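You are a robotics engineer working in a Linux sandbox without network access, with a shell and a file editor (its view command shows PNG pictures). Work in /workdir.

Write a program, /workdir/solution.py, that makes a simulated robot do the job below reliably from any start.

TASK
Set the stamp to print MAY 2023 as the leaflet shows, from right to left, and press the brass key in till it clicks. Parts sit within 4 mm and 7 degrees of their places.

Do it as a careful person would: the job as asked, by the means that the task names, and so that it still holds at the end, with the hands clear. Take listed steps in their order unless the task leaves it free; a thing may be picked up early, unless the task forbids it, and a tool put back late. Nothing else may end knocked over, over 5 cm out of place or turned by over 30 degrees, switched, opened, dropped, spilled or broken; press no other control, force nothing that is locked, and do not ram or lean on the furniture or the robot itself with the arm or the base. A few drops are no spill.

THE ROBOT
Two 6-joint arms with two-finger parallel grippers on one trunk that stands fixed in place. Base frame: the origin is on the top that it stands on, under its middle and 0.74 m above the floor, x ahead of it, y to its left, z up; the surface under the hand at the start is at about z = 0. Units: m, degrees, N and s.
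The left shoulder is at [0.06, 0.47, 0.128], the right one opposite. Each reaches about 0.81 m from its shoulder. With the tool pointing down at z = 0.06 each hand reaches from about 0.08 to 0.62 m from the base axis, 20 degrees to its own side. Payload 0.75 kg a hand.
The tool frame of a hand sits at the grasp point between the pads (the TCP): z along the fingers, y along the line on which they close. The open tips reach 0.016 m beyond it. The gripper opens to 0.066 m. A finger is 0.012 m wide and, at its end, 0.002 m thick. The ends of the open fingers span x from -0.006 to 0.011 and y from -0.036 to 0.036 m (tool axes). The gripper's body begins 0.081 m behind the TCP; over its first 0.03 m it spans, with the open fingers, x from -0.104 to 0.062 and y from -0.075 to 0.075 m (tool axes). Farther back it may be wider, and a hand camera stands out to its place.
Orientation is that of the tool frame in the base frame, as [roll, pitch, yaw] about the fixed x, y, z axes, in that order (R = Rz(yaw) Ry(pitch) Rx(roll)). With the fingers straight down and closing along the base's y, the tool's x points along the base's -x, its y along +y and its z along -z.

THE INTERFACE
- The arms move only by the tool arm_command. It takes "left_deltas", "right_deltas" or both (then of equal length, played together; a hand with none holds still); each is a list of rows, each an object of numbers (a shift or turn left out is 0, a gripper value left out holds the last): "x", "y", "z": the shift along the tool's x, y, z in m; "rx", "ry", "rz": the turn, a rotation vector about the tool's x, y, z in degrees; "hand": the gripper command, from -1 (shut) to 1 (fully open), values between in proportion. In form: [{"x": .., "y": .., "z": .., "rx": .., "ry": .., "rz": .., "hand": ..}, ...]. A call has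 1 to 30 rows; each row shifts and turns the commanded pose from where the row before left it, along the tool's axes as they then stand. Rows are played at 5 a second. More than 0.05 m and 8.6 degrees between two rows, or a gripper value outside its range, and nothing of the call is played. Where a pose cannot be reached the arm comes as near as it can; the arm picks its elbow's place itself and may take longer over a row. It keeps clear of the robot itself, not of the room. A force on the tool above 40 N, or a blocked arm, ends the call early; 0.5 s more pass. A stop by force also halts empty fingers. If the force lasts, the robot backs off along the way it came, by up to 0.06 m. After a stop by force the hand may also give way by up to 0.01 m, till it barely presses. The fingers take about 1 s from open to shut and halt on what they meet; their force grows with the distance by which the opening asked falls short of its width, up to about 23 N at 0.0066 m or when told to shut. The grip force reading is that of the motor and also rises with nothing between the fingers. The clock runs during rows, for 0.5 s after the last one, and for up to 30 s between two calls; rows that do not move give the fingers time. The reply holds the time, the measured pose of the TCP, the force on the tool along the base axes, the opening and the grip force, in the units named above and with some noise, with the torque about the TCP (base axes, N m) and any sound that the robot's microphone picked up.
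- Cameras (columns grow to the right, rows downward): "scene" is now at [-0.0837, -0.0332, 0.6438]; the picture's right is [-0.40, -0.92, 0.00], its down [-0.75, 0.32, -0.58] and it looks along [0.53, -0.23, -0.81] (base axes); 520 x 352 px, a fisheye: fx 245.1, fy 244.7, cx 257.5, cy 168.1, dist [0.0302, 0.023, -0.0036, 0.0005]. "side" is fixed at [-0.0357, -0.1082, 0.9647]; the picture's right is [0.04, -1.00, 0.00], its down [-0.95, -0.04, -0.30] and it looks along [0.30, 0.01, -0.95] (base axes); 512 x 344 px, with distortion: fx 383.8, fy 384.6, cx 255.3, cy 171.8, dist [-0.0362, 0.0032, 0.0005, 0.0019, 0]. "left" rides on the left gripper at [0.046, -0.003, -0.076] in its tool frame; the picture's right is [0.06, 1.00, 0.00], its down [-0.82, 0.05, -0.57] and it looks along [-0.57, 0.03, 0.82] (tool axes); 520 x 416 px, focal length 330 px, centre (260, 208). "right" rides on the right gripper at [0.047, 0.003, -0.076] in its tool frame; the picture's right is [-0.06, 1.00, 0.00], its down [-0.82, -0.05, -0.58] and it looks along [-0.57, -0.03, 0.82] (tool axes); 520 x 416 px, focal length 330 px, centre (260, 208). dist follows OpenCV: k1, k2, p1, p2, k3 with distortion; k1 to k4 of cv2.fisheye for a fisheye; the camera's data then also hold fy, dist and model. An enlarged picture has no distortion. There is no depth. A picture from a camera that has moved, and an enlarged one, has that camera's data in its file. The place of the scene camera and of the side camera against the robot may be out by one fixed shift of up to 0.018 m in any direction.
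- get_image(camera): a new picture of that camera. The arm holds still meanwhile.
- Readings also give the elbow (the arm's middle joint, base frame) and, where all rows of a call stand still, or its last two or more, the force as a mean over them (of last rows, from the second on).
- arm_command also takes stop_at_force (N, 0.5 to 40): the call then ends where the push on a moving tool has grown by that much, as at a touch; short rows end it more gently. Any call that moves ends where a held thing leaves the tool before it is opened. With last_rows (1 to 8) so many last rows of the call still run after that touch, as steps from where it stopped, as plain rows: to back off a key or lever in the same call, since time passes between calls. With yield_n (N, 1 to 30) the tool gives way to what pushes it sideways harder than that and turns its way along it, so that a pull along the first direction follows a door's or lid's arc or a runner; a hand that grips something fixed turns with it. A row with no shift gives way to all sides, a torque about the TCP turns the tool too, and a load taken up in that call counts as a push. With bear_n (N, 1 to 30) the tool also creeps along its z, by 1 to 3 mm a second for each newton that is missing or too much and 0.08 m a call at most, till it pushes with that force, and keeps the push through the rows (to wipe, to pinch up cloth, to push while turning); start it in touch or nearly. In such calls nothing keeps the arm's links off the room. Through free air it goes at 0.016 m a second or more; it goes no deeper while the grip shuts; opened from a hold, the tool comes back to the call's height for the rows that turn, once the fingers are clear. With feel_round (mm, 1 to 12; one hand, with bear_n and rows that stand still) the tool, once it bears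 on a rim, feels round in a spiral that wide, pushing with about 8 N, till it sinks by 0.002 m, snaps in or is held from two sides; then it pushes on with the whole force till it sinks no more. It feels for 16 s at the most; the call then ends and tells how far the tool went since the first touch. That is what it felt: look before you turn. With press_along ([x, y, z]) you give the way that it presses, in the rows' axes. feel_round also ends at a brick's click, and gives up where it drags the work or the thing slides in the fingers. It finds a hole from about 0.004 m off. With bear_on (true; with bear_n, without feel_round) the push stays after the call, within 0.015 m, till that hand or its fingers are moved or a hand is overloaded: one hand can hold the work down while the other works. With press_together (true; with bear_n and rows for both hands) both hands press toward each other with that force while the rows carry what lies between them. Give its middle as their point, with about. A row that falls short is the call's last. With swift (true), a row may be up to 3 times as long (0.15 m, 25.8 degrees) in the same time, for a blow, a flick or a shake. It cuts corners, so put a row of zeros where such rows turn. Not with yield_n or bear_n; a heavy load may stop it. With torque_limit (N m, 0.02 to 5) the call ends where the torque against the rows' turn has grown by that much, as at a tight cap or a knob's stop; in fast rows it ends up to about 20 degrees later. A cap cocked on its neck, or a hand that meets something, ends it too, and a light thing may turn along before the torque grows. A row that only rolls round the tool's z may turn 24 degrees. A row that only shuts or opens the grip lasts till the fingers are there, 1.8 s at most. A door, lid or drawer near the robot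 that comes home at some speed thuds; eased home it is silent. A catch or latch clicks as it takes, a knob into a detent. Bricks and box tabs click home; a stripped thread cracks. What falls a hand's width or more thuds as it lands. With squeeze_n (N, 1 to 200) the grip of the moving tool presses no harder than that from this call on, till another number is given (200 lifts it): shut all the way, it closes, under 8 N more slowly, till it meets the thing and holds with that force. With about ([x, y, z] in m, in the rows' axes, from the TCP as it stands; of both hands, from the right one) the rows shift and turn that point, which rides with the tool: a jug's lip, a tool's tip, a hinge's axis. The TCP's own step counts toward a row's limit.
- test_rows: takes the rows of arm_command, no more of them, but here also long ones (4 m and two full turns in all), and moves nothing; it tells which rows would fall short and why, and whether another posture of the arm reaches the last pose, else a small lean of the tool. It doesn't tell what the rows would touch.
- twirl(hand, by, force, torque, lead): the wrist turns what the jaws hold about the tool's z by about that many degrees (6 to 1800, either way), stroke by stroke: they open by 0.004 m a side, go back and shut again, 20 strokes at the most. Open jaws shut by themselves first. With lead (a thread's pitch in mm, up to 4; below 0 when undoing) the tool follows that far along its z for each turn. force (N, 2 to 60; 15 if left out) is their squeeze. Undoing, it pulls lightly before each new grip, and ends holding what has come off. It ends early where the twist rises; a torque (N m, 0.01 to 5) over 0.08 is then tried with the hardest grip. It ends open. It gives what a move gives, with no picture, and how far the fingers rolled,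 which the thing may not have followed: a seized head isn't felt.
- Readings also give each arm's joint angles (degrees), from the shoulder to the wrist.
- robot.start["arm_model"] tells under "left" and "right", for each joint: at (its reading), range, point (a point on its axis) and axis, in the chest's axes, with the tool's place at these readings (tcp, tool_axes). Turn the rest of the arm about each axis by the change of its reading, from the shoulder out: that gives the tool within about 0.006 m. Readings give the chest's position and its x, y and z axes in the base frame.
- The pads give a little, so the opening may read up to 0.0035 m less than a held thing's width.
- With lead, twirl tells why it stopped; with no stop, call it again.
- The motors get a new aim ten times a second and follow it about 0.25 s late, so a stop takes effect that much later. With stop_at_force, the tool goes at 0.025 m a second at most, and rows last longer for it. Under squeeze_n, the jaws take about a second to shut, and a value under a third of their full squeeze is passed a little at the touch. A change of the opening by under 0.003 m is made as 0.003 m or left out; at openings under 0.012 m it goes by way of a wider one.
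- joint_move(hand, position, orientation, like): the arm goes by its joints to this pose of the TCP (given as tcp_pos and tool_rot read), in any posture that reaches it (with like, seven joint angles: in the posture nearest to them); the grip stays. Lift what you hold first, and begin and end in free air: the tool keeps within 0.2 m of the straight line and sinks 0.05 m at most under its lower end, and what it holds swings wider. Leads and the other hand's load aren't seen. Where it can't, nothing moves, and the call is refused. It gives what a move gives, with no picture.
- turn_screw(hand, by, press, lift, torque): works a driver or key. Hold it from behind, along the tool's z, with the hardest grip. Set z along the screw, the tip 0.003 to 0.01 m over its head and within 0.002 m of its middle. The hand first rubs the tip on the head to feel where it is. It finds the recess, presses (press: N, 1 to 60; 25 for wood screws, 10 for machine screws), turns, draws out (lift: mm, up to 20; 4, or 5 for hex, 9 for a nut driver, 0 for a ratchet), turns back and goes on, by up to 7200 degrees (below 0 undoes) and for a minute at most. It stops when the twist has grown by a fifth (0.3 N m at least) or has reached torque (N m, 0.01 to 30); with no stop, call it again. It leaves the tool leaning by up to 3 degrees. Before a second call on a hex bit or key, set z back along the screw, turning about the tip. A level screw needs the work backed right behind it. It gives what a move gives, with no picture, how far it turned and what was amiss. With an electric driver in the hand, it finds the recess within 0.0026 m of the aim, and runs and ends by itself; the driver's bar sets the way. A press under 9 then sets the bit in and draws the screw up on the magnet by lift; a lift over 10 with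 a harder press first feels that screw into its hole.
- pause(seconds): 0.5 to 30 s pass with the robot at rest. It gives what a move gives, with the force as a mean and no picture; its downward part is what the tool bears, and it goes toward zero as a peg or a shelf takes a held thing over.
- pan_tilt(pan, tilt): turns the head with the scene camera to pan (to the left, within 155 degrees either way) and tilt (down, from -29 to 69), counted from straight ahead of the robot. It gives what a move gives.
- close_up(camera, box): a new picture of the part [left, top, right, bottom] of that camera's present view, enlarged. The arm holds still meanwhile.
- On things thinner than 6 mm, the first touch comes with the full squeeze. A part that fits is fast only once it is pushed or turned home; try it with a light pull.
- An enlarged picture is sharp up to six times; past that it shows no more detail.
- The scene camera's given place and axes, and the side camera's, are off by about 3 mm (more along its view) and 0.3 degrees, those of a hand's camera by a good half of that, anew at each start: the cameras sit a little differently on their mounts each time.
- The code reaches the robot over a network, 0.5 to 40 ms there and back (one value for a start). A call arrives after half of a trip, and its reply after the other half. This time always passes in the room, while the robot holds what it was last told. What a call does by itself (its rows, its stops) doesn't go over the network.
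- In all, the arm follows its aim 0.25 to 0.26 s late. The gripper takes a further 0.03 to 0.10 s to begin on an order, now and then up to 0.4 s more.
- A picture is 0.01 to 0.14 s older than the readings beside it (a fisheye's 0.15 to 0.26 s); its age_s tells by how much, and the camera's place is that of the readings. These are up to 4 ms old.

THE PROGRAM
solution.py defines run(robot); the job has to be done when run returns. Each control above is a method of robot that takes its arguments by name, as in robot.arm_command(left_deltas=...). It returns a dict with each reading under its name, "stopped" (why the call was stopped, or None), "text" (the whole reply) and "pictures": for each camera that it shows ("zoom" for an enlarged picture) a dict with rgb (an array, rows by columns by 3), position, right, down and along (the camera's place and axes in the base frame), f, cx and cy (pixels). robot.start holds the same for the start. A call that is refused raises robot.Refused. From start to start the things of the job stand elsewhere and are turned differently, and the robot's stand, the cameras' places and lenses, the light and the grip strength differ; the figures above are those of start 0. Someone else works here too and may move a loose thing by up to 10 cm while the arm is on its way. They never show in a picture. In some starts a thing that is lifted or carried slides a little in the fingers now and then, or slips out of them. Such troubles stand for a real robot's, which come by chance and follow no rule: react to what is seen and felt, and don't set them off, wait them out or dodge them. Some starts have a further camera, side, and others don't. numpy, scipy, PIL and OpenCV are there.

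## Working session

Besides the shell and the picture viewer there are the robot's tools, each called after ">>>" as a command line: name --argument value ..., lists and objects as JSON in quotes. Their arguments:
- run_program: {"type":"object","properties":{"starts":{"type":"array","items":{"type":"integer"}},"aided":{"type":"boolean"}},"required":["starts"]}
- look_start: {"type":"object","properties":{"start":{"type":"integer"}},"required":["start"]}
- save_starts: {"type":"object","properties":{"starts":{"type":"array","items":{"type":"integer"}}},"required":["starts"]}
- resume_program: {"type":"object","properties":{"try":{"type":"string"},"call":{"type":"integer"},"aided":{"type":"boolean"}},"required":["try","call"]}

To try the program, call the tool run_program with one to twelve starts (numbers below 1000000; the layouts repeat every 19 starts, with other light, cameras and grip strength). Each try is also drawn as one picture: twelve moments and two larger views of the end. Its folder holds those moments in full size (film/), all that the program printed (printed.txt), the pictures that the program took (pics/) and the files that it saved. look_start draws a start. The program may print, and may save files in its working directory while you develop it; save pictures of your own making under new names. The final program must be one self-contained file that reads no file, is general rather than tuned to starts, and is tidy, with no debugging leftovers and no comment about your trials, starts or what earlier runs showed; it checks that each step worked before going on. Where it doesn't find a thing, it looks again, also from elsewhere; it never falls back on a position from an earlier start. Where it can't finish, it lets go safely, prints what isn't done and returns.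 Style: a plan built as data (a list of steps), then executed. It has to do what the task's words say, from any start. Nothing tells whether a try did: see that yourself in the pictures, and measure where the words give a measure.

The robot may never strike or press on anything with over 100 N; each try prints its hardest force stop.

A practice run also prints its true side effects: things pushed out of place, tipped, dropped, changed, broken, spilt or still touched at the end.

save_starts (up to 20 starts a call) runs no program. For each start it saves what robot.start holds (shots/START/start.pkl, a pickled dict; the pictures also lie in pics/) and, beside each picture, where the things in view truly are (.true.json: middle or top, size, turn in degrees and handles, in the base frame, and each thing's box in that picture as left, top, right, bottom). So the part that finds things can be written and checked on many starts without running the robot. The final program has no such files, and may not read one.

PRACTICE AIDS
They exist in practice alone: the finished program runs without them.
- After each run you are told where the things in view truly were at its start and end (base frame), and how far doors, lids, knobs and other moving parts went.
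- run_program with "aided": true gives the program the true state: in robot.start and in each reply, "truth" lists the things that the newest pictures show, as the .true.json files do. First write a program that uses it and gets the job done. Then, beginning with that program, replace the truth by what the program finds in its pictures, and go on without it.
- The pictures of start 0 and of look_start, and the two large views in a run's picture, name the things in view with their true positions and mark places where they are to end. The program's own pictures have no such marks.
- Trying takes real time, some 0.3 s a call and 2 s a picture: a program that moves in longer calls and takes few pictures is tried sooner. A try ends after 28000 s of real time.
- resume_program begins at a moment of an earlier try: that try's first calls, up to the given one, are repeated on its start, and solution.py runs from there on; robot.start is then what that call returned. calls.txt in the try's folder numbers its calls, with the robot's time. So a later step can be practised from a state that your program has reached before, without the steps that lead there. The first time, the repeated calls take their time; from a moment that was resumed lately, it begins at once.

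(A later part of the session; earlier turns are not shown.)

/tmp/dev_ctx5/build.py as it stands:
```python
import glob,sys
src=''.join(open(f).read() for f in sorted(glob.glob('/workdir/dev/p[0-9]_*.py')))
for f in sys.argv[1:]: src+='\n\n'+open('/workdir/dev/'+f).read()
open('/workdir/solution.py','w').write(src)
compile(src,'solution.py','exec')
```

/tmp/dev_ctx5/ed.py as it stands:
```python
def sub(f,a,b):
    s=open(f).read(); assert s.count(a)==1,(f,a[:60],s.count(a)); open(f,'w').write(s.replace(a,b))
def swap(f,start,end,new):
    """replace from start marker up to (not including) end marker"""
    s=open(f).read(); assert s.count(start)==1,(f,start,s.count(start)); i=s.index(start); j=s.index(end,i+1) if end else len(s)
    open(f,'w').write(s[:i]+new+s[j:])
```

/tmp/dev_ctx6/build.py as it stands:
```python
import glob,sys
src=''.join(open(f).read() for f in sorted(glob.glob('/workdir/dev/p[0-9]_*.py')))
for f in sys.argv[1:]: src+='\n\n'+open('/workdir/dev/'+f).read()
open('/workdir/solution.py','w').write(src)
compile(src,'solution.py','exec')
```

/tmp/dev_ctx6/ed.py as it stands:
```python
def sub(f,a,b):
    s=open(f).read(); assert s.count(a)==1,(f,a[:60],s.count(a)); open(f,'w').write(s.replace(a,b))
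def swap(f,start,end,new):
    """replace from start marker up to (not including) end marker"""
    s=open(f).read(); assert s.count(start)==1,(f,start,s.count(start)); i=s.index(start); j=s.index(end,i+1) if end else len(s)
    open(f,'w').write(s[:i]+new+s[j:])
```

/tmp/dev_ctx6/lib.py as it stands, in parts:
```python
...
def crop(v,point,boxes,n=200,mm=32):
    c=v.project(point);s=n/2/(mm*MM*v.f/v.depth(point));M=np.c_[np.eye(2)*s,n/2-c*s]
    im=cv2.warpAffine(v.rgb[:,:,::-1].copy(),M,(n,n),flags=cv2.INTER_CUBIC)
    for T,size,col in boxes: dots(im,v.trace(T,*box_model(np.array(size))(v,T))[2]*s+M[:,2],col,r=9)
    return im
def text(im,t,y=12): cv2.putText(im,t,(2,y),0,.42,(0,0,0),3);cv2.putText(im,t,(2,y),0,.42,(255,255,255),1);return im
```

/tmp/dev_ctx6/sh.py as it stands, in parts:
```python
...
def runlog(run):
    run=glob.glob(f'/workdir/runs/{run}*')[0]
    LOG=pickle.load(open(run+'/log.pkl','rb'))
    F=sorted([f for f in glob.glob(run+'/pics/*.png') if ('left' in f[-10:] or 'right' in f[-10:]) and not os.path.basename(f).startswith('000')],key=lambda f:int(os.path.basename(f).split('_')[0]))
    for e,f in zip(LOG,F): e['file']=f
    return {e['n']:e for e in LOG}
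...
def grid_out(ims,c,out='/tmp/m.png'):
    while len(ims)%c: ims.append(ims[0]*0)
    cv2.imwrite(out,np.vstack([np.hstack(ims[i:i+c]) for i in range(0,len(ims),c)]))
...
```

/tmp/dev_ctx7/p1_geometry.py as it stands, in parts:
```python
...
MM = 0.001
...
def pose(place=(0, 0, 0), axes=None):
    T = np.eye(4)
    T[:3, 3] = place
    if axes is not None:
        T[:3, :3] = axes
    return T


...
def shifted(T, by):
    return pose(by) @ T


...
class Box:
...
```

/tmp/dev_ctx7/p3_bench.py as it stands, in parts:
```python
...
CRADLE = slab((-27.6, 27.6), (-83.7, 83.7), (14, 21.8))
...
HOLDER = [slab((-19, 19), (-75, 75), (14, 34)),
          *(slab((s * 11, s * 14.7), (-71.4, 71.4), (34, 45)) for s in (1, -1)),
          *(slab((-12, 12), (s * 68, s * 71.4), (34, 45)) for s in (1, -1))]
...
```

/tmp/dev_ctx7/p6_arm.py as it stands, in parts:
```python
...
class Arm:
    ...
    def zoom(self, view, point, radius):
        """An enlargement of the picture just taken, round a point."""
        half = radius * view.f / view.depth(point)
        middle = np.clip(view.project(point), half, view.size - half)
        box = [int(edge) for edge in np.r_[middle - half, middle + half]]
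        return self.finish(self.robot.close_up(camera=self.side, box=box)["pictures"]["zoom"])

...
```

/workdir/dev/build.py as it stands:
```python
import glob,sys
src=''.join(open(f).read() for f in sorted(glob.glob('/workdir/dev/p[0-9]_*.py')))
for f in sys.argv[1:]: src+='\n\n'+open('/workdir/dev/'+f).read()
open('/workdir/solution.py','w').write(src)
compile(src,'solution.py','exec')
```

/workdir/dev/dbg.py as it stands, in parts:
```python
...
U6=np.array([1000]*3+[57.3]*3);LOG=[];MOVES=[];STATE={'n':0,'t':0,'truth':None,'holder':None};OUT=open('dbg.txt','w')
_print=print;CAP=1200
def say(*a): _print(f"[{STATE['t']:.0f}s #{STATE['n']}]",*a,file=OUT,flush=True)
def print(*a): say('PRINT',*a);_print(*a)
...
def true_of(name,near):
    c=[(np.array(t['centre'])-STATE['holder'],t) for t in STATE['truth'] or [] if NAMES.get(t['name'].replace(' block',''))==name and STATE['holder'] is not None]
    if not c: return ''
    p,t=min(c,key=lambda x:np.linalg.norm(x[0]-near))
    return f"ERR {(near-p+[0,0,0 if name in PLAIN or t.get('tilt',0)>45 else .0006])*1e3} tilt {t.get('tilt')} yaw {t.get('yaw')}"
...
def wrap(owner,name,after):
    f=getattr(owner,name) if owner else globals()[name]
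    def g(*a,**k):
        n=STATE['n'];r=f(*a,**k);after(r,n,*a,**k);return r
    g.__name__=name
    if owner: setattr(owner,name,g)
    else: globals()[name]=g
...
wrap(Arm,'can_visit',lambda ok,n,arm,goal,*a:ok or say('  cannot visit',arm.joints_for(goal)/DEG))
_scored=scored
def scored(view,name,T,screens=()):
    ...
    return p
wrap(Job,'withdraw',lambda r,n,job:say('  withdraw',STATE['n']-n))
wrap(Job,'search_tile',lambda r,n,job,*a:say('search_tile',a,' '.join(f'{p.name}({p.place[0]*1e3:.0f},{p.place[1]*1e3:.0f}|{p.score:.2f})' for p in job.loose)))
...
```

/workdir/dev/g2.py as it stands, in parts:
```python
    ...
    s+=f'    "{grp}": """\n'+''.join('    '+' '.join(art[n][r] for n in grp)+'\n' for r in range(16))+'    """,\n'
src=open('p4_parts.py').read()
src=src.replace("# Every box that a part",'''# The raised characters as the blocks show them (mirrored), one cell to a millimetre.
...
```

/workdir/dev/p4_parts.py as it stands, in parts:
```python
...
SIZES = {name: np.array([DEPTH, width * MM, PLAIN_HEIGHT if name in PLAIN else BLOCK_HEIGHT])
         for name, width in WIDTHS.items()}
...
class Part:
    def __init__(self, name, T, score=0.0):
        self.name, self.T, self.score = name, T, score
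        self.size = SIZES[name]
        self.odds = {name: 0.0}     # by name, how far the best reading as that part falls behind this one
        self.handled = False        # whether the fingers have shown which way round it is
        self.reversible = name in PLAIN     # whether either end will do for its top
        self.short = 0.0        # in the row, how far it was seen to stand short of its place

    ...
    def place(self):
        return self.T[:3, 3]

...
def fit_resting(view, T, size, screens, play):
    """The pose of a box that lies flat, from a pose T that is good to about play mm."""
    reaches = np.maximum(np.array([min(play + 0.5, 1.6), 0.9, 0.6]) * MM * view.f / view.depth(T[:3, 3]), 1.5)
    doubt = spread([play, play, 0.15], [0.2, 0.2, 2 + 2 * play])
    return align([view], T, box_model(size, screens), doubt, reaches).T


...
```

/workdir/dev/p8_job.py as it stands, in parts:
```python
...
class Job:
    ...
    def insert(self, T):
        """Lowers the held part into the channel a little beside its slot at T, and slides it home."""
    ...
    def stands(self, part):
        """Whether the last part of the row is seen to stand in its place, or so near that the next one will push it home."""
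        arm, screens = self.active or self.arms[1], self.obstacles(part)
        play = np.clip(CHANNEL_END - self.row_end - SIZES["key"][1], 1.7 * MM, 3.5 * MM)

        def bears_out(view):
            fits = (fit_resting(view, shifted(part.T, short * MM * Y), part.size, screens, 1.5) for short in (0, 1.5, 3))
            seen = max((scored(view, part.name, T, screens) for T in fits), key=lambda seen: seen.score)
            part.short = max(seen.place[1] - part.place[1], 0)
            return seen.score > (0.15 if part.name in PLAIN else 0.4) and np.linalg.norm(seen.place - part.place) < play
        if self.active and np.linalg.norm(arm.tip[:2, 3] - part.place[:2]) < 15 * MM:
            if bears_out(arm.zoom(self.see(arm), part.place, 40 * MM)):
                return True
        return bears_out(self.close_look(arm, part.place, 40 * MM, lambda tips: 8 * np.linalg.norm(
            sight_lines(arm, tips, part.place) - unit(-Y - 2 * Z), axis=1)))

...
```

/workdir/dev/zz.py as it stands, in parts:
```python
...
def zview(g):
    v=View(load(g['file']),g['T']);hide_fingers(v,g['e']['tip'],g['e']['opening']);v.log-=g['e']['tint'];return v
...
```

```bash
cd /workdir/dev; cat > /tmp/e.py <<'EOF'
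import sys; sys.path.insert(0,'/workdir/dev')
from ed import *
sub('p4_parts.py','''# in the row, how far it was seen to stand short of its place''','''# in the row, how far at least it was seen to stand short of its place''')
sub('p8_job.py','''1.7 * MM, 3.5 * MM)''','''2.2 * MM, 3.5 * MM)''')
sub('p8_job.py','''max(seen.place[1] - part.place[1], 0)''','''max(seen.place[1] - part.place[1] - 1 * MM, 0)''')
EOF
python3 /tmp/e.py; python3 build.py dbg.py; grep -n "survey\|inspect\|PRINT" ../runs/030_start52/dbg.txt | cut -c1-260
```

```text
5:[72s #62] survey M(101,-11|1.44) N(30,-180|1.26) 4(30,236|0.94) U(-30,235|1.23) J(90,-180|0.84) 3~(178,157|0.57) spacer(218,190|0.29) key~(-7,-312|0.77) Y~(-97,181|0.60) A~(175,-126|0.95) Y~(-112,36|0.46) Y~(76,-285|0.55) 2~(162,-78|0.54) spacer(72,102|0.50)
6:[94s #66] inspect right M -> M 1.28 up [ 0. -0.  1.] [101.2 -11.5  26.4] moved [ 0.1 -0.4 -0. ] {} ERR [ 0.2 -0.5 -0. ] tilt 0 yaw 62.0
14:[140s #105] inspect right A -> A 0.85 up [1. 0. 0.] [ 175.3 -126.2    9.9] moved [ 0.1 -0.4 -0.1] {'U': -0.05, 'Y': -0.25, '4': -0.3} ERR [ 0.3 -1.2 -0.1] tilt 90 yaw 113.0
19:[177s #136] inspect right A -> A 1.19 up [ 1. -0.  0.] [90.7 -0.8 24. ] moved [ 0.7 -0.8 -0. ] {} ERR [ 0.7  1.2 -0. ] tilt 90 yaw 30.0
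24:[215s #166] inspect right A -> A 1.21 up [ 0. -0.  1.] [  70.4 -121.5   26.4] moved [ 0.4 -1.5 -0. ] {} ERR [ 0.4 -0.5 -0. ] tilt 0 yaw -135.0
32:[257s #206] inspect left Y -> 0 0.65 up [ 0. -1.  0.] [-95.4 181.8   7. ] moved [ 1.5  0.3 -1.2] {'U': -0.35, 'A': -0.3, '4': -0.25, '3': -0.09, 'Y': -0.2, 'J': -0.15, '2': -0.01} ERR [-256.4  259.8   -0. ] tilt 90 yaw 146.0
38:[312s #240] inspect right Y -> Y 1.0 up [-0. -1.  0.] [-112.1   36.4    8.2] moved [ 0.2  0.2 -0. ] {'4': -0.05, 'U': -0.23, 'A': -0.18} ERR [-0.1  0.4  0.2] tilt 90 yaw 119.0
43:[356s #274] inspect right Y -> 2 1.06 up [0. 1. 0.] [  78.3 -288.1    6.7] moved [ 2.1 -3.2 -1.5] {'0': -0.36} ERR [ 0.3 -1.1 -0.3] tilt 90 yaw 110.0
44:[361s #278] inspect right Y -> Y 1.25 up [-0.  1.  0.] [120.2 -39.4  22.2] moved [ 0.2  0.6 -0. ] {'4': -0.39} ERR [0.2 0.6 0.2] tilt 90 yaw -72.0
49:[402s #308] inspect right Y -> Y 1.23 up [ 0. -0.  1.] [120.4 -40.7  26.4] moved [ 0.4 -0.7 -0. ] {} ERR [ 0.4 -0.7 -0. ] tilt 0 yaw 105.0
57:[445s #346] inspect right spacer -> spacer 0.62 up [-0.  0.  1.] [ 71.9 102.1  24.5] moved [-0.2 -0.1 -0. ] {} ERR [-0.1  0.1 -0.5] tilt 0 yaw 97.0
65:[488s #383] inspect right 2 -> 2 1.11 up [0. 1. 0.] [  78.4 -288.     6.7] moved [ 0.1  0.1 -0. ] {} ERR [ 0.4 -1.  -0.3] tilt 90 yaw 110.0
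70:[530s #414] inspect right 2 -> 2 1.03 up [-0.  0.  1.] [120.2 -39.4  26.4] moved [ 0.2  0.6 -0. ] {} ERR [ 0.2 -0.4 -0. ] tilt 0 yaw 105.0
78:[576s #452] inspect right 0 -> 2 0.8 up [ 0. -1. -0.] [91.  -0.9 20.8] moved [ 1.  -0.9 -0.2] {'4': -0.32, 'Y': -0.25, '3': -0.31} ERR [ 1.   0.1 -0.2] tilt 90 yaw 138.0
79:[580s #456] inspect right 2 -> 0 0.82 up [-0. -1.  0.] [161.4 -78.1   7. ] moved [-0.1  0.1  0.2] {'A': -0.39, '3': -0.38, '4': -0.35, 'Y': -0.35, '2': -0.31} ERR [ 0.4 -0.1 -0. ] tilt 90 yaw 146.0
85:[619s #492] inspect right 0 -> 0 1.12 up [0. 1. 0.] [  80.6 -109.8   21. ] moved [ 0.6  0.2 -0. ] {} ERR [-0.4  0.2 -0. ] tilt 90 yaw 152.0
90:[661s #522] inspect right 0 -> 0 1.0 up [0. 0. 1.] [   0.8 -129.7   26.4] moved [0.8 0.3 0. ] {} ERR [-0.2 -0.7  0. ] tilt 0 yaw -60.0
98:[710s #562] inspect right 2 -> 2 0.81 up [ 0. -1. -0.] [91.  -1.  20.8] moved [-0.  -0.1 -0. ] {'3': -0.3} ERR [ 1.   0.  -0.2] tilt 90 yaw 138.0
103:[748s #594] inspect right 2 -> 2 1.07 up [-0. -0.  1.] [  47.6 -249.2   26.4] moved [-2.4  0.8  0. ] {} ERR [-0.4 -0.2  0. ] tilt 0 yaw -15.0
111:[794s #633] inspect left 3 -> 3 0.3 up [-1.  0. -0.] [179.  157.5  10. ] moved [ 1.1  0.5 -0. ] {'U': -0.26, 'A': -0.21, 'J': -0.05, '4': -0.26, 'Y': -0.21, 'M': -0.2, 'N': -0.29, '0': -0.17, '2': -0.12} ERR [ 1.   1.5 -0. ] tilt 90 yaw 96.0
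112:[809s #640] PRINT the 3 is not where it was; looking again
113:[815s #650] survey 4(30,236|0.91) N(30,-180|1.26) U(-30,235|1.26) J(90,-180|0.83) 3~(178,157|0.53) key~(-7,-312|0.75) spacer(217,185|0.30)
114:[840s #654] inspect left 3 -> 3 0.33 up [-1.  0. -0.] [178.9 157.4  10. ] moved [ 0.9  0.4 -0. ] {'U': -0.17, 'M': -0.14, 'A': -0.12, 'J': -0.05, 'N': -0.3, '2': -0.39} ERR [ 0.9  1.4 -0. ] tilt 90 yaw 96.0
119:[885s #686] inspect right 3 -> 3 0.59 up [ 0. -0. -1.] [  51.7 -251.5   26.4] moved [ 1.7 -1.5 -0. ] {'Y': -0.36, 'J': -0.05, 'M': -0.38, '2': -0.2, '0': -0.21} ERR [ 0.7 -0.5 -0.6] tilt 180 yaw 45.0
124:[923s #716] inspect right 3 -> 3 0.94 up [ 1. -0. -0.] [ 91.2 -99.8  24. ] moved [ 1.2  0.2 -0. ] {'J': -0.05, '2': -0.32} ERR [ 0.2 -0.8 -0. ] tilt 90 yaw 180.0
129:[961s #746] inspect right 3 -> 3 1.07 up [-0. -0.  1.] [89.7  0.5 26.4] moved [-0.3  0.5 -0. ] {'J': -0.28} ERR [ 0.7  0.5 -0. ] tilt 0 yaw -135.0
137:[1012s #785] inspect right key -> key 0.79 up [ 0. -1.  0.] [  -6.8 -312.8    7. ] moved [-0.1 -0.6  0. ] {} ERR [ 0.2 -0.8  0. ] tilt 90 yaw -17.0
144:[1067s #826] inspect right key -> key 0.73 up [-0.  0. -1.] [   0.3 -129.5   24.5] moved [ 0.3  0.5 -0. ] {} ERR [-0.7 -0.5 -0.5] tilt 180 yaw 15.0
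171:[1164s #909] PRINT The key does not click; turning it over
178:[1217s #949] inspect right key -> key 0.91 up [ 0.  0. -1.] [  90.  -100.7   24.5] moved [ 0.  -0.7 -0. ] {} ERR [ 1.  -0.7 -0.5] tilt 180 yaw -120.0
184:[1265s #984] inspect right key -> key 0.69 up [-1.  0.  0.] [  89.5 -100.5   24. ] moved [-0.5 -0.5 -0. ] {} ERR [ 0.5 -0.5 -0. ] tilt 90 yaw 0.0
189:[1303s #1014] inspect right key -> key 0.59 up [ 0. -0.  1.] [  91.4 -100.7   24.5] moved [ 1.4 -0.7 -0. ] {} ERR [ 0.4 -0.7 -0.5] tilt 0 yaw 60.0
197:[1339s #1043] PRINT The stamp is set to MAY 2023 and locked.
198:[1339s #1043] PRINT sim 1339 calls 1043 real 1847 cpu 155 MB 399
```

```bash
cd /workdir/dev; sed -i 's/CAP=1200/CAP=1600/' dbg.py; python3 build.py dbg.py
```

```text
(no output)
```

>>> run_program --starts '[57,65,69,72,59,51]' --aided true

```text
start 57: the program ran to its end; ended at 723 s after 558 calls; force stops 0; side effects: none; picture: runs/031_start57/film.png
truly, at the start (base frame, m): letter m block middle [0.233, 0.006, 0.027], turned -62.0 degrees; letter a block middle [0.369, 0.053, 0.027], turned 33.0 degrees; letter y block middle [0.253, -0.071, 0.027], turned 169.0 degrees; blank spacer middle [0.456, -0.034, 0.005], turned -33.0 degrees; figure two block middle [0.428, 0.118, 0.027], turned -134.0 degrees; figure zero block middle [0.279, -0.386, 0.013], turned -94.0 degrees; figure two block middle [0.186, 0.097, 0.013], turned 53.0 degrees; figure three block middle [0.391, -0.068, 0.027], turned 161.0 degrees; locking key middle [0.451, -0.209, 0.007], turned -179.0 degrees; figure four block middle [0.33, 0.16, 0.027], turned -92.0 degrees; letter u block middle [0.27, 0.16, 0.027], turned -87.0 degrees; letter n block middle [0.33, -0.255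, 0.027], turned -91.0 degrees; type holder middle [0.3, -0.075, 0.03], turned -90.0 degrees; letter j block middle [0.39, -0.255, 0.027], turned -89.0 degrees; typesetting slate middle [0.33, -0.075, 0.011], turned -90.0 degrees; stamp leaflet middle [0.605, -0.064, 0.133], turned -89.0 degrees
truly, at the end (base frame, m): letter m block middle [0.301, -0.131, 0.047], turned -90.0 degrees; letter a block middle [0.3, -0.112, 0.047], turned -90.0 degrees; letter y block middle [0.3, -0.094, 0.047], turned -90.0 degrees; blank spacer middle [0.3, -0.082, 0.045], turned 90.0 degrees; figure two block middle [0.3, -0.042, 0.047], turned -90.0 degrees; figure zero block middle [0.3, -0.056, 0.047], turned -90.0 degrees; figure two block middle [0.3, -0.07, 0.047], turned -90.0 degrees; figure three block middle [0.3, -0.029, 0.047], turned -90.0 degrees; locking key middle [0.3, -0.015, 0.045], turned 90.0 degrees; letter n block middle [0.331, -0.256, 0.027], turned -91.0 degrees; red ink pad lid middle [0.175, 0.597, 0.008], turned -73.0 degrees; letter j block middle [0.39, -0.255, 0.027], turned -89.0 degrees; ink pad block middle [0.26, 0.672, 0.013], turned -90.0 degrees; blue ink pad lid middle [0.175, 0.672, 0.008], turned -88.0 degrees; letter u block middle [0.27, 0.16, 0.027], turned -87.0 degrees; figure four block middle [0.33, 0.16, 0.027], turned -92.0 degrees
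the right arm was stopped: stopped in row 9 (right hand): the held thing left the tool; the commanded pose is now the measured one; looking again
The stamp is set to MAY 2023 and locked.
sim 723 calls 558 real 978 cpu 99 MB 389

start 65: the program ran to its end; ended at 784 s after 645 calls; force stops 0; side effects: none; picture: runs/031_start65/film.png
truly, at the start (base frame, m): letter m block middle [0.325, 0.046, 0.027], turned -130.0 degrees; letter a block middle [0.245, -0.14, 0.027], turned -105.0 degrees; letter y block middle [0.334, -0.063, 0.027], turned -113.0 degrees; blank spacer middle [0.326, 0.108, 0.025], turned 133.0 degrees; figure two block middle [0.132, 0.134, 0.027], turned -126.0 degrees; figure zero block middle [0.292, -0.322, 0.013], turned 144.0 degrees; figure two block middle [0.145, 0.178, 0.027], turned -80.0 degrees; figure three block middle [0.125, -0.003, 0.027], turned -44.0 degrees; locking key middle [0.328, -0.205, 0.021], turned -85.0 degrees; figure four block middle [0.23, 0.21, 0.027], turned -92.0 degrees; letter j block middle [0.29, -0.205, 0.027], turned -89.0 degrees; stamp leaflet middle [0.509, -0.037, 0.133], turned -88.0 degrees; letter u block middle [0.17, 0.21, 0.027], turned -87.0 degrees; letter n block middle [0.23, -0.205, 0.027], turned -91.0 degrees; type holder middle [0.2, -0.025, 0.03], turned -90.0 degrees; typesetting slate middle [0.23, -0.025, 0.011], turned -90.0 degrees
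truly, at the end (base frame, m): letter m block middle [0.2, -0.082, 0.047], turned -90.0 degrees; letter a block middle [0.2, -0.062, 0.047], turned -90.0 degrees; letter y block middle [0.2, -0.045, 0.047], turned -90.0 degrees; blank spacer middle [0.2, -0.032, 0.045], turned 90.0 degrees; figure two block middle [0.2, 0.007, 0.047], turned -90.0 degrees; figure zero block middle [0.2, -0.007, 0.047], turned -90.0 degrees; figure two block middle [0.2, -0.021, 0.047], turned -90.0 degrees; figure three block middle [0.2, 0.02, 0.047], turned -90.0 degrees; locking key middle [0.2, 0.034, 0.045], turned 90.0 degrees; figure four block middle [0.23, 0.21, 0.027], turned -92.0 degrees; letter j block middle [0.29, -0.205, 0.027], turned -89.0 degrees; letter n block middle [0.23, -0.205, 0.027], turned -91.0 degrees; letter u block middle [0.17, 0.21, 0.027], turned -87.0 degrees; cloth middle [0.336, 0.725, 0.019], its own corners [[0.415, 0.715, 0.001], [0.371, 0.634, 0.003], [0.228, 0.659, 0.022], [0.36, 0.782, 0.003]], 23% lying open; red ink pad lid middle [0.075, 0.647, 0.008], turned -73.0 degrees; ink pad block middle [0.16, 0.722, 0.013], turned -90.0 degrees
The key does not click; turning it over
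The stamp is set to MAY 2023 and locked.
sim 784 calls 645 real 1048 cpu 91 MB 390

start 69: the program ran to its end; ended at 785 s after 644 calls; force stops 0; side effects: none; picture: runs/031_start69/film.png
truly, at the start (base frame, m): letter m block middle [0.363, -0.073, 0.027], turned 50.0 degrees; letter a block middle [0.396, -0.024, 0.027], turned -48.0 degrees; letter y block middle [0.373, -0.156, 0.027], turned 102.0 degrees; blank spacer middle [0.321, -0.15, 0.025], turned -25.0 degrees; figure two block middle [0.377, -0.326, 0.013], turned 64.0 degrees; figure zero block middle [0.236, -0.321, 0.013], turned 42.0 degrees; figure two block middle [0.225, 0.199, 0.027], turned 141.0 degrees; figure three block middle [0.32, -0.322, 0.013], turned -67.0 degrees; locking key middle [0.18, -0.195, 0.007], turned -7.0 degrees; type holder middle [0.3, -0.025, 0.03], turned -90.0 degrees; typesetting slate middle [0.33, -0.025, 0.011], turned -90.0 degrees; letter n block middle [0.33, -0.205, 0.027], turned -91.0 degrees; letter j block middle [0.39, -0.205, 0.027], turned -89.0 degrees; letter u block middle [0.27, 0.21, 0.027], turned -88.0 degrees; figure four block middle [0.33, 0.21, 0.027], turned -92.0 degrees; stamp leaflet middle [0.589, -0.041, 0.133], turned -97.0 degrees
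truly, at the end (base frame, m): letter m block middle [0.3, -0.082, 0.047], turned -90.0 degrees; letter a block middle [0.3, -0.062, 0.047], turned -90.0 degrees; letter y block middle [0.3, -0.045, 0.047], turned -90.0 degrees; blank spacer middle [0.301, -0.033, 0.045], turned 90.0 degrees; figure two block middle [0.3, 0.007, 0.047], turned -90.0 degrees; figure zero block middle [0.3, -0.007, 0.047], turned -90.0 degrees; figure two block middle [0.301, -0.021, 0.047], turned -90.0 degrees; figure three block middle [0.301, 0.02, 0.047], turned -90.0 degrees; locking key middle [0.3, 0.034, 0.045], turned -90.0 degrees; letter u block middle [0.27, 0.21, 0.027], turned -88.0 degrees; figure four block middle [0.33, 0.21, 0.027], turned -92.0 degrees; letter n block middle [0.33, -0.205, 0.027], turned -91.0 degrees; red ink pad lid middle [0.175, 0.647, 0.008], turned -73.0 degrees; letter j block middle [0.39, -0.205, 0.027], turned -89.0 degrees; ink pad block middle [0.26, 0.722, 0.013], turned -90.0 degrees; blue ink pad lid middle [0.175, 0.722, 0.008], turned -88.0 degrees
The key does not click; turning it over
The stamp is set to MAY 2023 and locked.
sim 785 calls 644 real 1041 cpu 92 MB 392

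start 72: the program ran to its end; ended at 718 s after 589 calls; force stops 0; side effects: none; picture: runs/031_start72/film.png
truly, at the start (base frame, m): letter m block middle [0.2, 0.128, 0.013], turned -25.0 degrees; letter a block middle [0.249, 0.265, 0.009], turned -73.0 degrees; letter y block middle [0.234, 0.023, 0.027], turned 56.0 degrees; blank spacer middle [0.389, 0.184, 0.025], turned -135.0 degrees; figure two block middle [0.43, -0.117, 0.027], turned 19.0 degrees; figure zero block middle [0.387, -0.267, 0.027], turned 160.0 degrees; figure two block middle [0.277, -0.134, 0.027], turned 165.0 degrees; figure three block middle [0.241, 0.068, 0.027], turned -142.0 degrees; locking key middle [0.434, -0.066, 0.021], turned -4.0 degrees; letter n block middle [0.33, -0.205, 0.027], turned -91.0 degrees; letter j block middle [0.39, -0.205, 0.027], turned -89.0 degrees; type holder middle [0.3, -0.025, 0.03], turned -90.0 degrees; letter u block middle [0.27, 0.21, 0.027], turned -87.0 degrees; figure four block middle [0.33, 0.21, 0.027], turned -92.0 degrees; typesetting slate middle [0.33, -0.025, 0.011], turned -90.0 degrees; stamp leaflet middle [0.589, 0.0, 0.133], turned -86.0 degrees
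truly, at the end (base frame, m): letter m block middle [0.3, -0.081, 0.047], turned -90.0 degrees; letter a block middle [0.3, -0.062, 0.047], turned -90.0 degrees; letter y block middle [0.3, -0.045, 0.047], turned -90.0 degrees; blank spacer middle [0.3, -0.032, 0.045], turned 90.0 degrees; figure two block middle [0.301, 0.007, 0.047], turned -90.0 degrees; figure zero block middle [0.3, -0.007, 0.047], turned 90.0 degrees; figure two block middle [0.3, -0.021, 0.047], turned -90.0 degrees; figure three block middle [0.301, 0.02, 0.047], turned -90.0 degrees; locking key middle [0.3, 0.035, 0.045], turned 90.0 degrees; letter u block middle [0.27, 0.21, 0.027], turned -87.0 degrees; letter n block middle [0.33, -0.205, 0.027], turned -91.0 degrees; figure four block middle [0.33, 0.21, 0.027], turned -92.0 degrees; red ink pad lid middle [0.175, 0.647, 0.008], turned -73.0 degrees; letter j block middle [0.39, -0.205, 0.027], turned -89.0 degrees; ink pad block middle [0.26, 0.722, 0.013], turned -90.0 degrees; blue ink pad lid middle [0.175, 0.722, 0.008], turned -88.0 degrees
The 3 does not stand in its place; setting it again
The stamp is set to MAY 2023 and locked.
sim 718 calls 589 real 982 cpu 88 MB 390

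start 59: the program ran to its end; ended at 980 s after 779 calls; force stops 0; side effects: none; picture: runs/031_start59/film.png
truly, at the start (base frame, m): letter m block middle [0.365, -0.089, 0.027], turned -43.0 degrees; letter a block middle [0.19, 0.232, 0.009], turned -80.0 degrees; letter y block middle [0.398, -0.051, 0.027], turned -171.0 degrees; blank spacer middle [0.266, 0.262, 0.005], turned 177.0 degrees; figure two block middle [0.189, -0.126, 0.013], turned 41.0 degrees; figure zero block middle [0.433, 0.027, 0.027], turned 161.0 degrees; figure two block middle [0.254, -0.117, 0.027], turned -75.0 degrees; figure three block middle [0.222, -0.188, 0.027], turned 67.0 degrees; locking key middle [0.308, -0.126, 0.021], turned -61.0 degrees; type holder middle [0.3, -0.025, 0.03], turned -90.0 degrees; typesetting slate middle [0.33, -0.025, 0.011], turned -90.0 degrees; figure four block middle [0.33, 0.21, 0.027], turned -92.0 degrees; letter u block middle [0.27, 0.21, 0.027], turned -87.0 degrees; letter n block middle [0.33, -0.205, 0.027], turned -91.0 degrees; letter j block middle [0.39, -0.205, 0.027], turned -89.0 degrees; stamp leaflet middle [0.598, 0.012, 0.133], turned -91.0 degrees
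truly, at the end (base frame, m): letter m block middle [0.3, -0.081, 0.047], turned -90.0 degrees; letter a block middle [0.3, -0.062, 0.047], turned -90.0 degrees; letter y block middle [0.3, -0.045, 0.047], turned -90.0 degrees; blank spacer middle [0.3, -0.032, 0.045], turned 90.0 degrees; figure two block middle [0.3, 0.007, 0.047], turned -90.0 degrees; figure zero block middle [0.3, -0.007, 0.047], turned 90.0 degrees; figure two block middle [0.3, -0.021, 0.047], turned -90.0 degrees; figure three block middle [0.3, 0.02, 0.047], turned -90.0 degrees; locking key middle [0.3, 0.034, 0.045], turned -90.0 degrees; letter u block middle [0.27, 0.21, 0.027], turned -87.0 degrees; figure four block middle [0.33, 0.21, 0.027], turned -92.0 degrees; letter n block middle [0.33, -0.205, 0.027], turned -91.0 degrees; red ink pad lid middle [0.175, 0.647, 0.008], turned -73.0 degrees; letter j block middle [0.39, -0.205, 0.027], turned -89.0 degrees; ink pad block middle [0.26, 0.722, 0.013], turned -90.0 degrees; blue ink pad lid middle [0.175, 0.722, 0.008], turned -88.0 degrees
The key does not click; turning it over
The stamp is set to MAY 2023 and locked.
sim 980 calls 779 real 1296 cpu 109 MB 394

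start 51: the program ran to its end; ended at 1009 s after 810 calls; force stops 0; side effects: none; picture: runs/031_start51/film.png
truly, at the start (base frame, m): letter m block middle [0.274, -0.121, 0.027], turned 6.0 degrees; letter a block middle [0.137, 0.235, 0.027], turned 169.0 degrees; letter y block middle [0.307, -0.241, 0.027], turned 102.0 degrees; blank spacer middle [0.09, -0.077, 0.005], turned -173.0 degrees; figure two block middle [0.089, -0.203, 0.013], turned 173.0 degrees; figure zero block middle [0.149, -0.321, 0.007], turned -59.0 degrees; figure two block middle [0.209, 0.083, 0.027], turned -169.0 degrees; figure three block middle [0.174, -0.124, 0.027], turned 116.0 degrees; locking key middle [0.13, -0.131, 0.021], turned 76.0 degrees; cloth middle [0.336, 0.725, 0.019], its own corners [[0.415, 0.715, 0.001], [0.371, 0.634, 0.003], [0.228, 0.659, 0.022], [0.36, 0.782, 0.003]], 23% lying open; letter j block middle [0.29, -0.205, 0.027], turned -89.0 degrees; figure four block middle [0.23, 0.21, 0.027], turned -92.0 degrees; letter n block middle [0.23, -0.205, 0.027], turned -91.0 degrees; letter u block middle [0.17, 0.21, 0.027], turned -87.0 degrees; ink pad block middle [0.16, 0.722, 0.013], turned -90.0 degrees; red ink pad lid middle [0.075, 0.647, 0.008], turned -73.0 degrees
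truly, at the end (base frame, m): letter m block middle [0.2, -0.081, 0.047], turned -90.0 degrees; letter a block middle [0.2, -0.062, 0.047], turned -90.0 degrees; letter y block middle [0.2, -0.045, 0.047], turned -90.0 degrees; blank spacer middle [0.2, -0.032, 0.045], turned 90.0 degrees; figure two block middle [0.2, -0.021, 0.047], turned -90.0 degrees; figure zero block middle [0.2, -0.007, 0.047], turned -90.0 degrees; figure two block middle [0.2, 0.007, 0.047], turned -90.0 degrees; figure three block middle [0.2, 0.02, 0.047], turned -90.0 degrees; locking key middle [0.2, 0.035, 0.045], turned -90.0 degrees; figure four block middle [0.23, 0.21, 0.027], turned -92.0 degrees; letter j block middle [0.29, -0.205, 0.027], turned -89.0 degrees; letter n block middle [0.23, -0.205, 0.027], turned -91.0 degrees; letter u block middle [0.17, 0.21, 0.027], turned -87.0 degrees; cloth middle [0.336, 0.725, 0.019], its own corners [[0.415, 0.715, 0.001], [0.371, 0.634, 0.003], [0.228, 0.659, 0.022], [0.36, 0.782, 0.003]], 23% lying open; ink pad block middle [0.16, 0.722, 0.013], turned -90.0 degrees
The key does not click; turning it over
The stamp is set to MAY 2023 and locked.
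sim 1009 calls 810 real 1339 cpu 116 MB 394
```

```bash
cd /workdir/runs; grep -n -B8 -A14 "STOPPED" 031_start57/dbg.txt | cut -c1-230; echo; grep -n -B16 -A22 "does not stand" 031_start72/dbg.txt | cut -c1-200
```

```text
24-[212s #161]   held Y 0.82>0.88 slid [ 0.  -0.2  0.2 -0.8] at [-46.4   3.4 105.1] lean 0 ERR [-0.4  0.4 -0.3] tilt 0 yaw 169.0
25-[223s #167]   held Y 0.88>0.87 slid [ 0.  -0.1  0.1 -0.1] at [  1.5 -12.6  82.3] lean 1 ERR [-0.5  0.4 -0.1] tilt 1 yaw -90.0
26-[226s #170]   held Y 0.87>0.86 slid [ 0.  -0.   0.1  0.1] at [ -0.1 -15.6  64.9] lean 1 ERR [-0.1  0.4 -0.5] tilt 1 yaw -90.0
27-[235s #179]   lower 4 [ 0.1  0.3  0.2 -0.   0.  -0. ] F [0.3 1.8 7.5]
28-[235s #180]   held Y 0.86>0.89 slid [ 0.   0.1 -0.2 -0.2] at [  0.5 -17.4  46.2] lean 1 ERR [-0.5 -0.4 -0.2] tilt 1 yaw -90.0
29-[254s #193] inspect right key -> spacer 0.56 up [-0. -1. -0.] [157.5  40.2   4.5] moved [ 5.6 -0.5 -2.5] {} ERR [ 1.5 -0.8 -0.5] tilt 90 yaw -33.0
30-[268s #203]   shut right 0.0188 33.0
31-[270s #206]   held spacer 0.31>0.44 slid [-0.2 -0.2  0.5  0.6] at [156.8  39.3 104.5] lean 15 ERR [ 0.8  0.3 -0.5] tilt 90 yaw -122.0
32:[273s #208] STOPPED stopped in row 9 (right hand): the held thing left the tool; the commanded pose is now the measured one
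33-[275s #210] RESYNC
34-[275s #210] PRINT the right arm was stopped: stopped in row 9 (right hand): the held thing left the tool; the commanded pose is now the measured one; looking again
35-[282s #220] survey 3(91,7|0.97) U(-30,235|1.19) N(30,-181|1.25) 4(30,236|0.89) 0(-22,-311|1.15) 2(-115,172|1.00) 2(128,193|1.03) J(89,-180|0.86) spacer~(-36,-228|0.64) key~(152,-135|0.59) spacer~(-74,-255|0.17)
36-[305s #225] inspect right spacer -> spacer 0.91 up [ 0. -1.  0.] [ -36.8 -227.4   18.5] moved [-0.3  0.5 -0. ] {} ERR [-0.8 -0.4 -0.5] tilt 90 yaw 179.0
37-[323s #237]   shut right 0.0188 32.8
38-[325s #240]   held spacer 0.37>0.33 slid [-0.  -0.1 -0.  -0.7] at [ -37.2 -228.3  108. ] lean -45 ERR [-0.2 -0.3 -0. ] tilt 90 yaw 97.0
39-[332s #245]   held spacer 0.33>0.56 slid [-0.  -0.2  0.   0.6] at [   0.  -129.7   48.9] lean 46 ERR [ 0.  -0.7 -0.1] tilt 179 yaw 180.0
40-[339s #251]   lower 6 [ 0.5  0.8  0.2  0.  -0.2 -0.2] F [-0.5  0.8  5.6]
41-[351s #258] inspect right spacer -> spacer 0.65 up [-0.  0. -1.] [   0.9 -129.5   24.5] moved [ 0.9  0.5 -0. ] {} ERR [-0.1 -0.5 -0.5] tilt 180 yaw 180.0
42-[362s #267]   shut right 0.0188 33.2
43-[364s #270]   held spacer 0.27>0.16 slid [-0.  -0.  -0.2 -0.7] at [   0.5 -130.5  106.3] lean 0 ERR [-0.5 -0.5  0.3] tilt 180 yaw -180.0
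44-[369s #274]   held spacer 0.16>0.17 slid [ 0.  -0.1 -0.1  0.4] at [-0.8 -1.8 82.9] lean 0 ERR [ 0.2  0.2 -0.1] tilt 180 yaw 90.0
45-[372s #277]   held spacer 0.17>0.14 slid [ 0.   0.  -0.  -0.1] at [ 0.6 -2.  63.3] lean 0 ERR [-0.4  0.   0.3] tilt 179 yaw 90.0
46-[378s #282]   lower 4 [ 0.   0.3  0.4  0.1 -0.   0. ] F [ 0.4 -0.6  8.5]

54-[414s #325]   lower 5 [ 0.1  0.7 -0.2  0.3 -0.2 -0. ] F [ 2.1  5.  11. ]
55-[414s #326]   held 0 0.76>0.72 slid [ 0.   0.1 -0.1 -0.4] at [ 0.6 21.9 45.9] lean 1 ERR [-0.4 -0.1 -0.5] tilt 1 yaw 90.0
56-[427s #338] inspect right 2 -> 2 0.99 up [ 0. -0.  1.] [129.9 -92.2  26.4] moved [-0.1 -0.1 -0. ] {} ERR [-0.1 -0.2 -0. ] tilt 0 yaw 19.0
57-[438s #347]   shut right 0.0189 32.8
58-[440s #350]   held 2 0.42>0.53 slid [-0.  -0.  -0.2 -0.2] at [130.7 -93.5 105.8] lean 1 ERR [ 0.7 -0.5  0.4] tilt 1 yaw 19.0
59-[445s #354]   held 2 0.53>0.75 slid [-0.  -0.2  0.4  0.3] at [-0.9 38.9 85.7] lean 0 ERR [ 0.1 -0.1  0.3] tilt 0 yaw -90.0
60-[446s #356]   held 2 0.75>0.77 slid [ 0.   0.   0.4 -1. ] at [-1.1 36.9 65.1] lean 0 ERR [-0.1 -0.1 -0.3] tilt 0 yaw -90.0
61-[454s #363]   lower 4 [-0.6  0.8  0.3  0.2 -0.  -0. ] F [-4.5 -7.8  1.1]
62-[454s #364]   held 2 0.77>0.69 slid [ 0.  -0.1 -0.1 -0.4] at [-0.  35.8 46. ] lean 1 ERR [-0.  -0.2 -0.4] tilt 1 yaw -90.0
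63-[472s #377] inspect left 3 -> 3 1.03 up [-0. -0.  1.] [-59.1  94.2  26.4] moved [ 0.5  1.2 -0. ] {'J': -0.3} ERR [-0.1  1.2 -0. ] tilt 0 yaw -142.0
64-[483s #386]   shut left 0.0189 33.2
65-[484s #389]   held 3 0.54>0.54 slid [-0.1  0.2 -0.4 -0.8] at [-58.2  93.4 105. ] lean -5 ERR [-0.2  1.4  0.6] tilt 1 yaw -142.0
66-[488s #393]   held 3 0.54>0.69 slid [ 0.   0.1  0.4 -0.1] at [ 1.9 50.7 86.1] lean -4 ERR [-0.1  0.7  0.7] tilt 1 yaw -90.0
67-[491s #396]   held 3 0.69>0.73 slid [-0.  -0.1 -0.  -0.1] at [ 0.1 50.  66.5] lean -4 ERR [0.1 1.  0.1] tilt 1 yaw -90.0
68-[499s #403]   lower 3 [ 0.1 -0.7  1.2  0.1 -0.   0.1] F [-0.2  1.3  2.5]
69-[499s #404]   held 3 0.73>0.73 slid [ 0.  -0.  -0.1 -0.3] at [ 0.3 46.5 47.6] lean -4 ERR [-0.7  0.5  0.2] tilt 1 yaw -90.0
70:[508s #416] PRINT The 3 does not stand in its place; setting it again
71-[510s #420] channel 3 (np.float64(1.13), array([-0.1, 47.3, 48. ]), array([-0., -0.,  1.]), 'ERR [-0.1  1.3  1.6] tilt 0 yaw -90.0')
72-[521s #428]   shut left 0.0189 33.4
73-[529s #434]   withdraw 5
74-[530s #436]   held 3 0.72>0.67 slid [-0.  -0.  -0.1  0.2] at [  0.4  53.1 108.7] lean -2 ERR [-0.6  1.1  1.3] tilt 0 yaw -90.0
75-[532s #440]   held 3 0.67>0.68 slid [-0.   0.1  0.1  0.1] at [ 0.8 51.1 85.2] lean 0 ERR [-0.2  1.1  1.8] tilt 2 yaw -90.0
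76-[535s #443]   held 3 0.68>0.72 slid [-0.   0.1  0.  -0.1] at [ 0.7 49.8 64.8] lean 0 ERR [-0.3  1.8  1.4] tilt 1 yaw -90.0
77-[540s #449]   settle 6 [0.4 0.3 0.1 0.1 0.  0. ]
78-[546s #455]   lower 6 [ 0.2 -1.5  1.6 -0.7 -0.3  0.1] F [ 1.5 -4.2 17. ]
79-[546s #456]   held 3 0.72>0.73 slid [-0.   0.1 -0.1 -0.4] at [ 0.7 46.  47.7] lean -1 ERR [-0.3  1.   1.3] tilt 1 yaw -90.0
80-[562s #469] inspect right key -> key 0.83 up [ 0. -1. -0.] [134.6 -41.1  21. ] moved [ 0.3 -0.2 -0. ] {} ERR [ 0.6 -0.1 -0. ] tilt 90 yaw -4.0
81-[578s #482]   settle 7 [ 0.7  0.4  0.1  0.3 -0.3 -0.1]
82-[579s #483]   shut right 0.02 33.1
83-[581s #486]   held key 0.42>0.44 slid [-0.  -0.   0.   0.3] at [134.8 -41.6 109.6] lean -10 ERR [-0.2 -0.6 -0.4] tilt 90 yaw 140.0
84-[590s #491]   held key 0.44>0.58 slid [ 0.  -0.2  0.1 -1.4] at [  -0.4 -129.4   47.5] lean -10 ERR [-0.4 -0.4 -0.5] tilt 90 yaw 54.0
85-[596s #497]   lower 6 [-0.4  0.6  0.5  0.1 -0.1 -0.1] F [2.3 2.4 6.6]
86-[610s #505] inspect right key -> key 0.89 up [-0. -1. -0.] [   0.1 -129.1   21. ] moved [ 0.1  0.9 -0. ] {} ERR [ 0.1 -0.1 -0. ] tilt 90 yaw 0.0
87-[623s #514]   shut right 0.0189 33.1
88-[625s #517]   held key 0.30>0.40 slid [0.1 0.2 0.  1. ] at [  -0.2 -130.2  108. ] lean 40 ERR [-0.2 -1.2 -0. ] tilt 90 yaw 51.0
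89-[632s #522]   held key 0.40>0.35 slid [ 0.3 -0.1  0.3 -0.5] at [ 90.6 102.2  50.6] lean -51 ERR [-0.4  0.2  0.6] tilt 1 yaw -75.0
90-[639s #528]   lower 6 [-0.4  0.1  0.5  0.  -0.1  0.1] F [-0.3 -2.4  3.6]
91-[652s #536] inspect left key -> key 0.56 up [-0. -0. -1.] [ 90.1 101.6  24.5] moved [ 0.1  1.6 -0. ] {} ERR [ 0.1  0.6 -0.5] tilt 0 yaw -75.0
92-[668s #546]   shut left 0.0189 32.6
```

View /workdir/runs/031_start57/film.png

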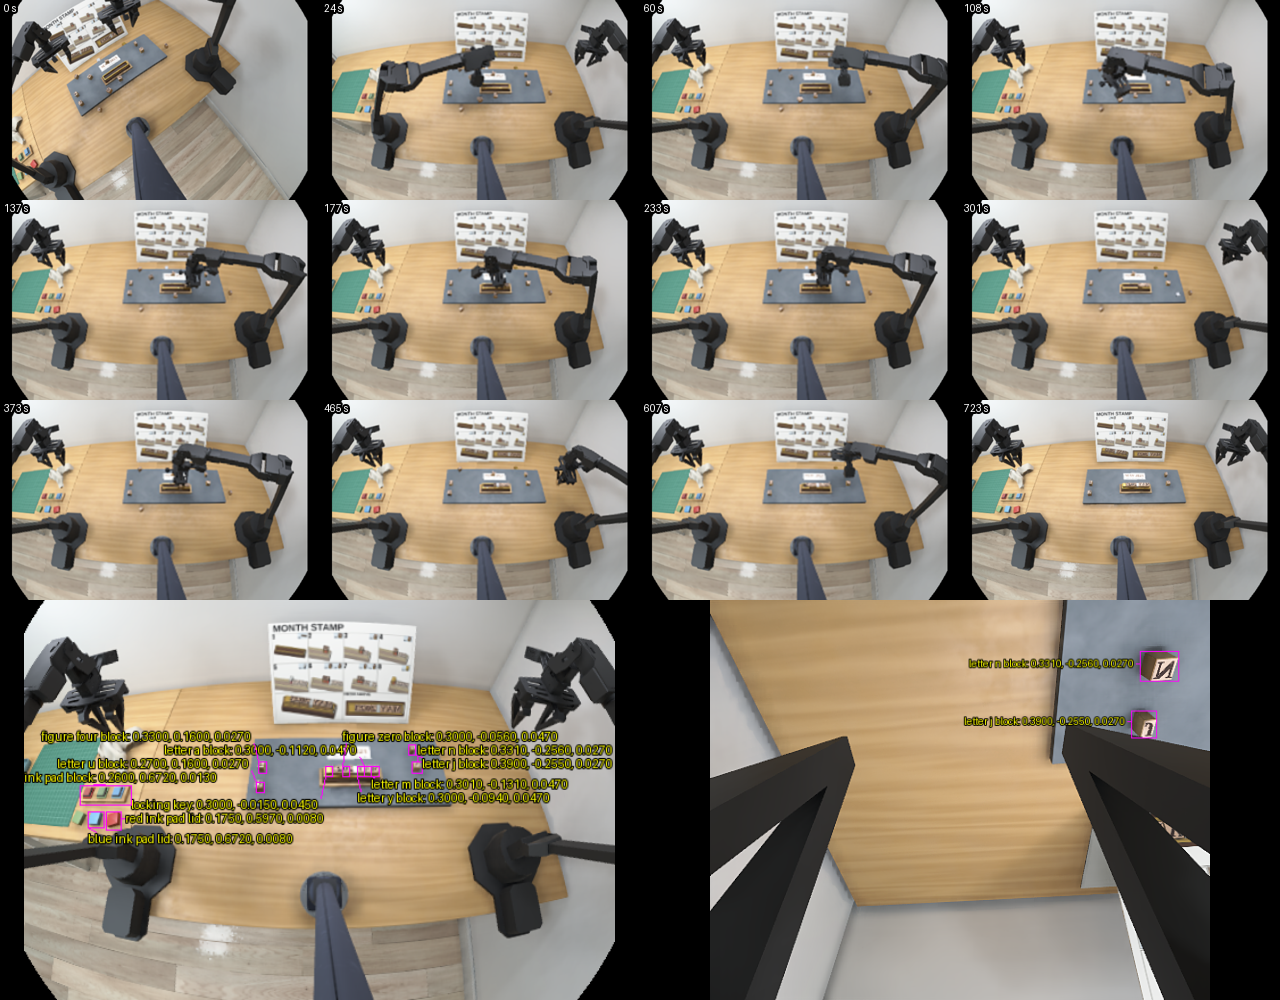

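```bash
cd /workdir/dev; python3 - <<'EOF'
from ed import *
swap('dbg.py','_scored=scored','wrap(Job,\'withdraw\'','''_scored=scored;CH=[]
def scored(view,name,T,screens=()):
    p=_scored(view,name,T,screens)
    import sys
    if sys._getframe(2).f_code.co_name=='bears_out':
        CH.append(p)
        if len(CH)==3:
            p_=max(CH,key=lambda p:p.score);CH.clear();say('CHECK',name,round(p_.score,2),p_.place*1e3,true_of(name,p_.place))
    return p
''')
EOF
cat > st2.py <<'EOF'
from zz import *
d=glob.glob('/workdir/runs/031_start72')[0]
L=runlog(os.path.basename(d));Z_={int(os.path.basename(f).split('_')[0]):f for f in glob.glob(d+'/pics/*zoom.png')}
ims=[]
for k,e in L.items():
    if not 404<k<421 or 'zooms' not in e: continue
    n=int(os.path.basename(e['file']).split('_')[0])+1
    T,f,c,pt=e['zooms'][0];name='3'
    v=zview(dict(file=Z_[n],T=T,e=e))
    P=[T_ for T_,h in e['screens'] if np.linalg.norm(T_[:3,3]-[0,.045,.0464])<.003]
    P=P[0] if P else pose([0,.0449,.0464]);size=SIZES[name]
    scr=[CRADLE,*HOLDER]+[Box(T_,2*h) for T_,h in e['screens'] if np.linalg.norm(T_[:3,3]-P[:3,3])>.003]
    S=[scored(v,name,fit_resting(v,shifted(P,s*MM*Y),size,scr,1.5),scr) for s in(0,1.5,3)]
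    print(k,v.eye*1e3,[(round(s.score,2),(s.place-P[:3,3])*1e3) for s in S])
    b=max(S,key=lambda s:s.score)
    ims+=[text(crop(v,P[:3,3],[],420,26),str(k)),crop(v,P[:3,3],[(b.T,size,(0,255,0))],420,26),crop(v,P[:3,3],[(shifted(P,MM*Y),size,(0,0,255))],420,26)]
grid_out(ims,3)
EOF
python3 st2.py
```

```text
410 [ -0.44  91.72 197.18] [(np.float64(-0.29), array([ 0.58, -0.23,  0.  ])), (np.float64(0.98), array([-0.18,  1.79,  0.04])), (np.float64(1.09), array([-0.16,  2.54,  0.01]))]
415 [  4.77 128.05 221.86] [(np.float64(0.24), array([ 0.06,  0.53, -0.  ])), (np.float64(0.94), array([-0.11,  2.3 ,  0.01])), (np.float64(0.95), array([-0.1 ,  2.33,  0.02]))]
419 [  5.33 134.22 219.87] [(np.float64(0.23), array([ 0.11,  0.02, -0.  ])), (np.float64(0.92), array([-0.17,  1.78,  0.01])), (np.float64(0.9), array([-0.2 ,  1.82,  0.02]))]
```

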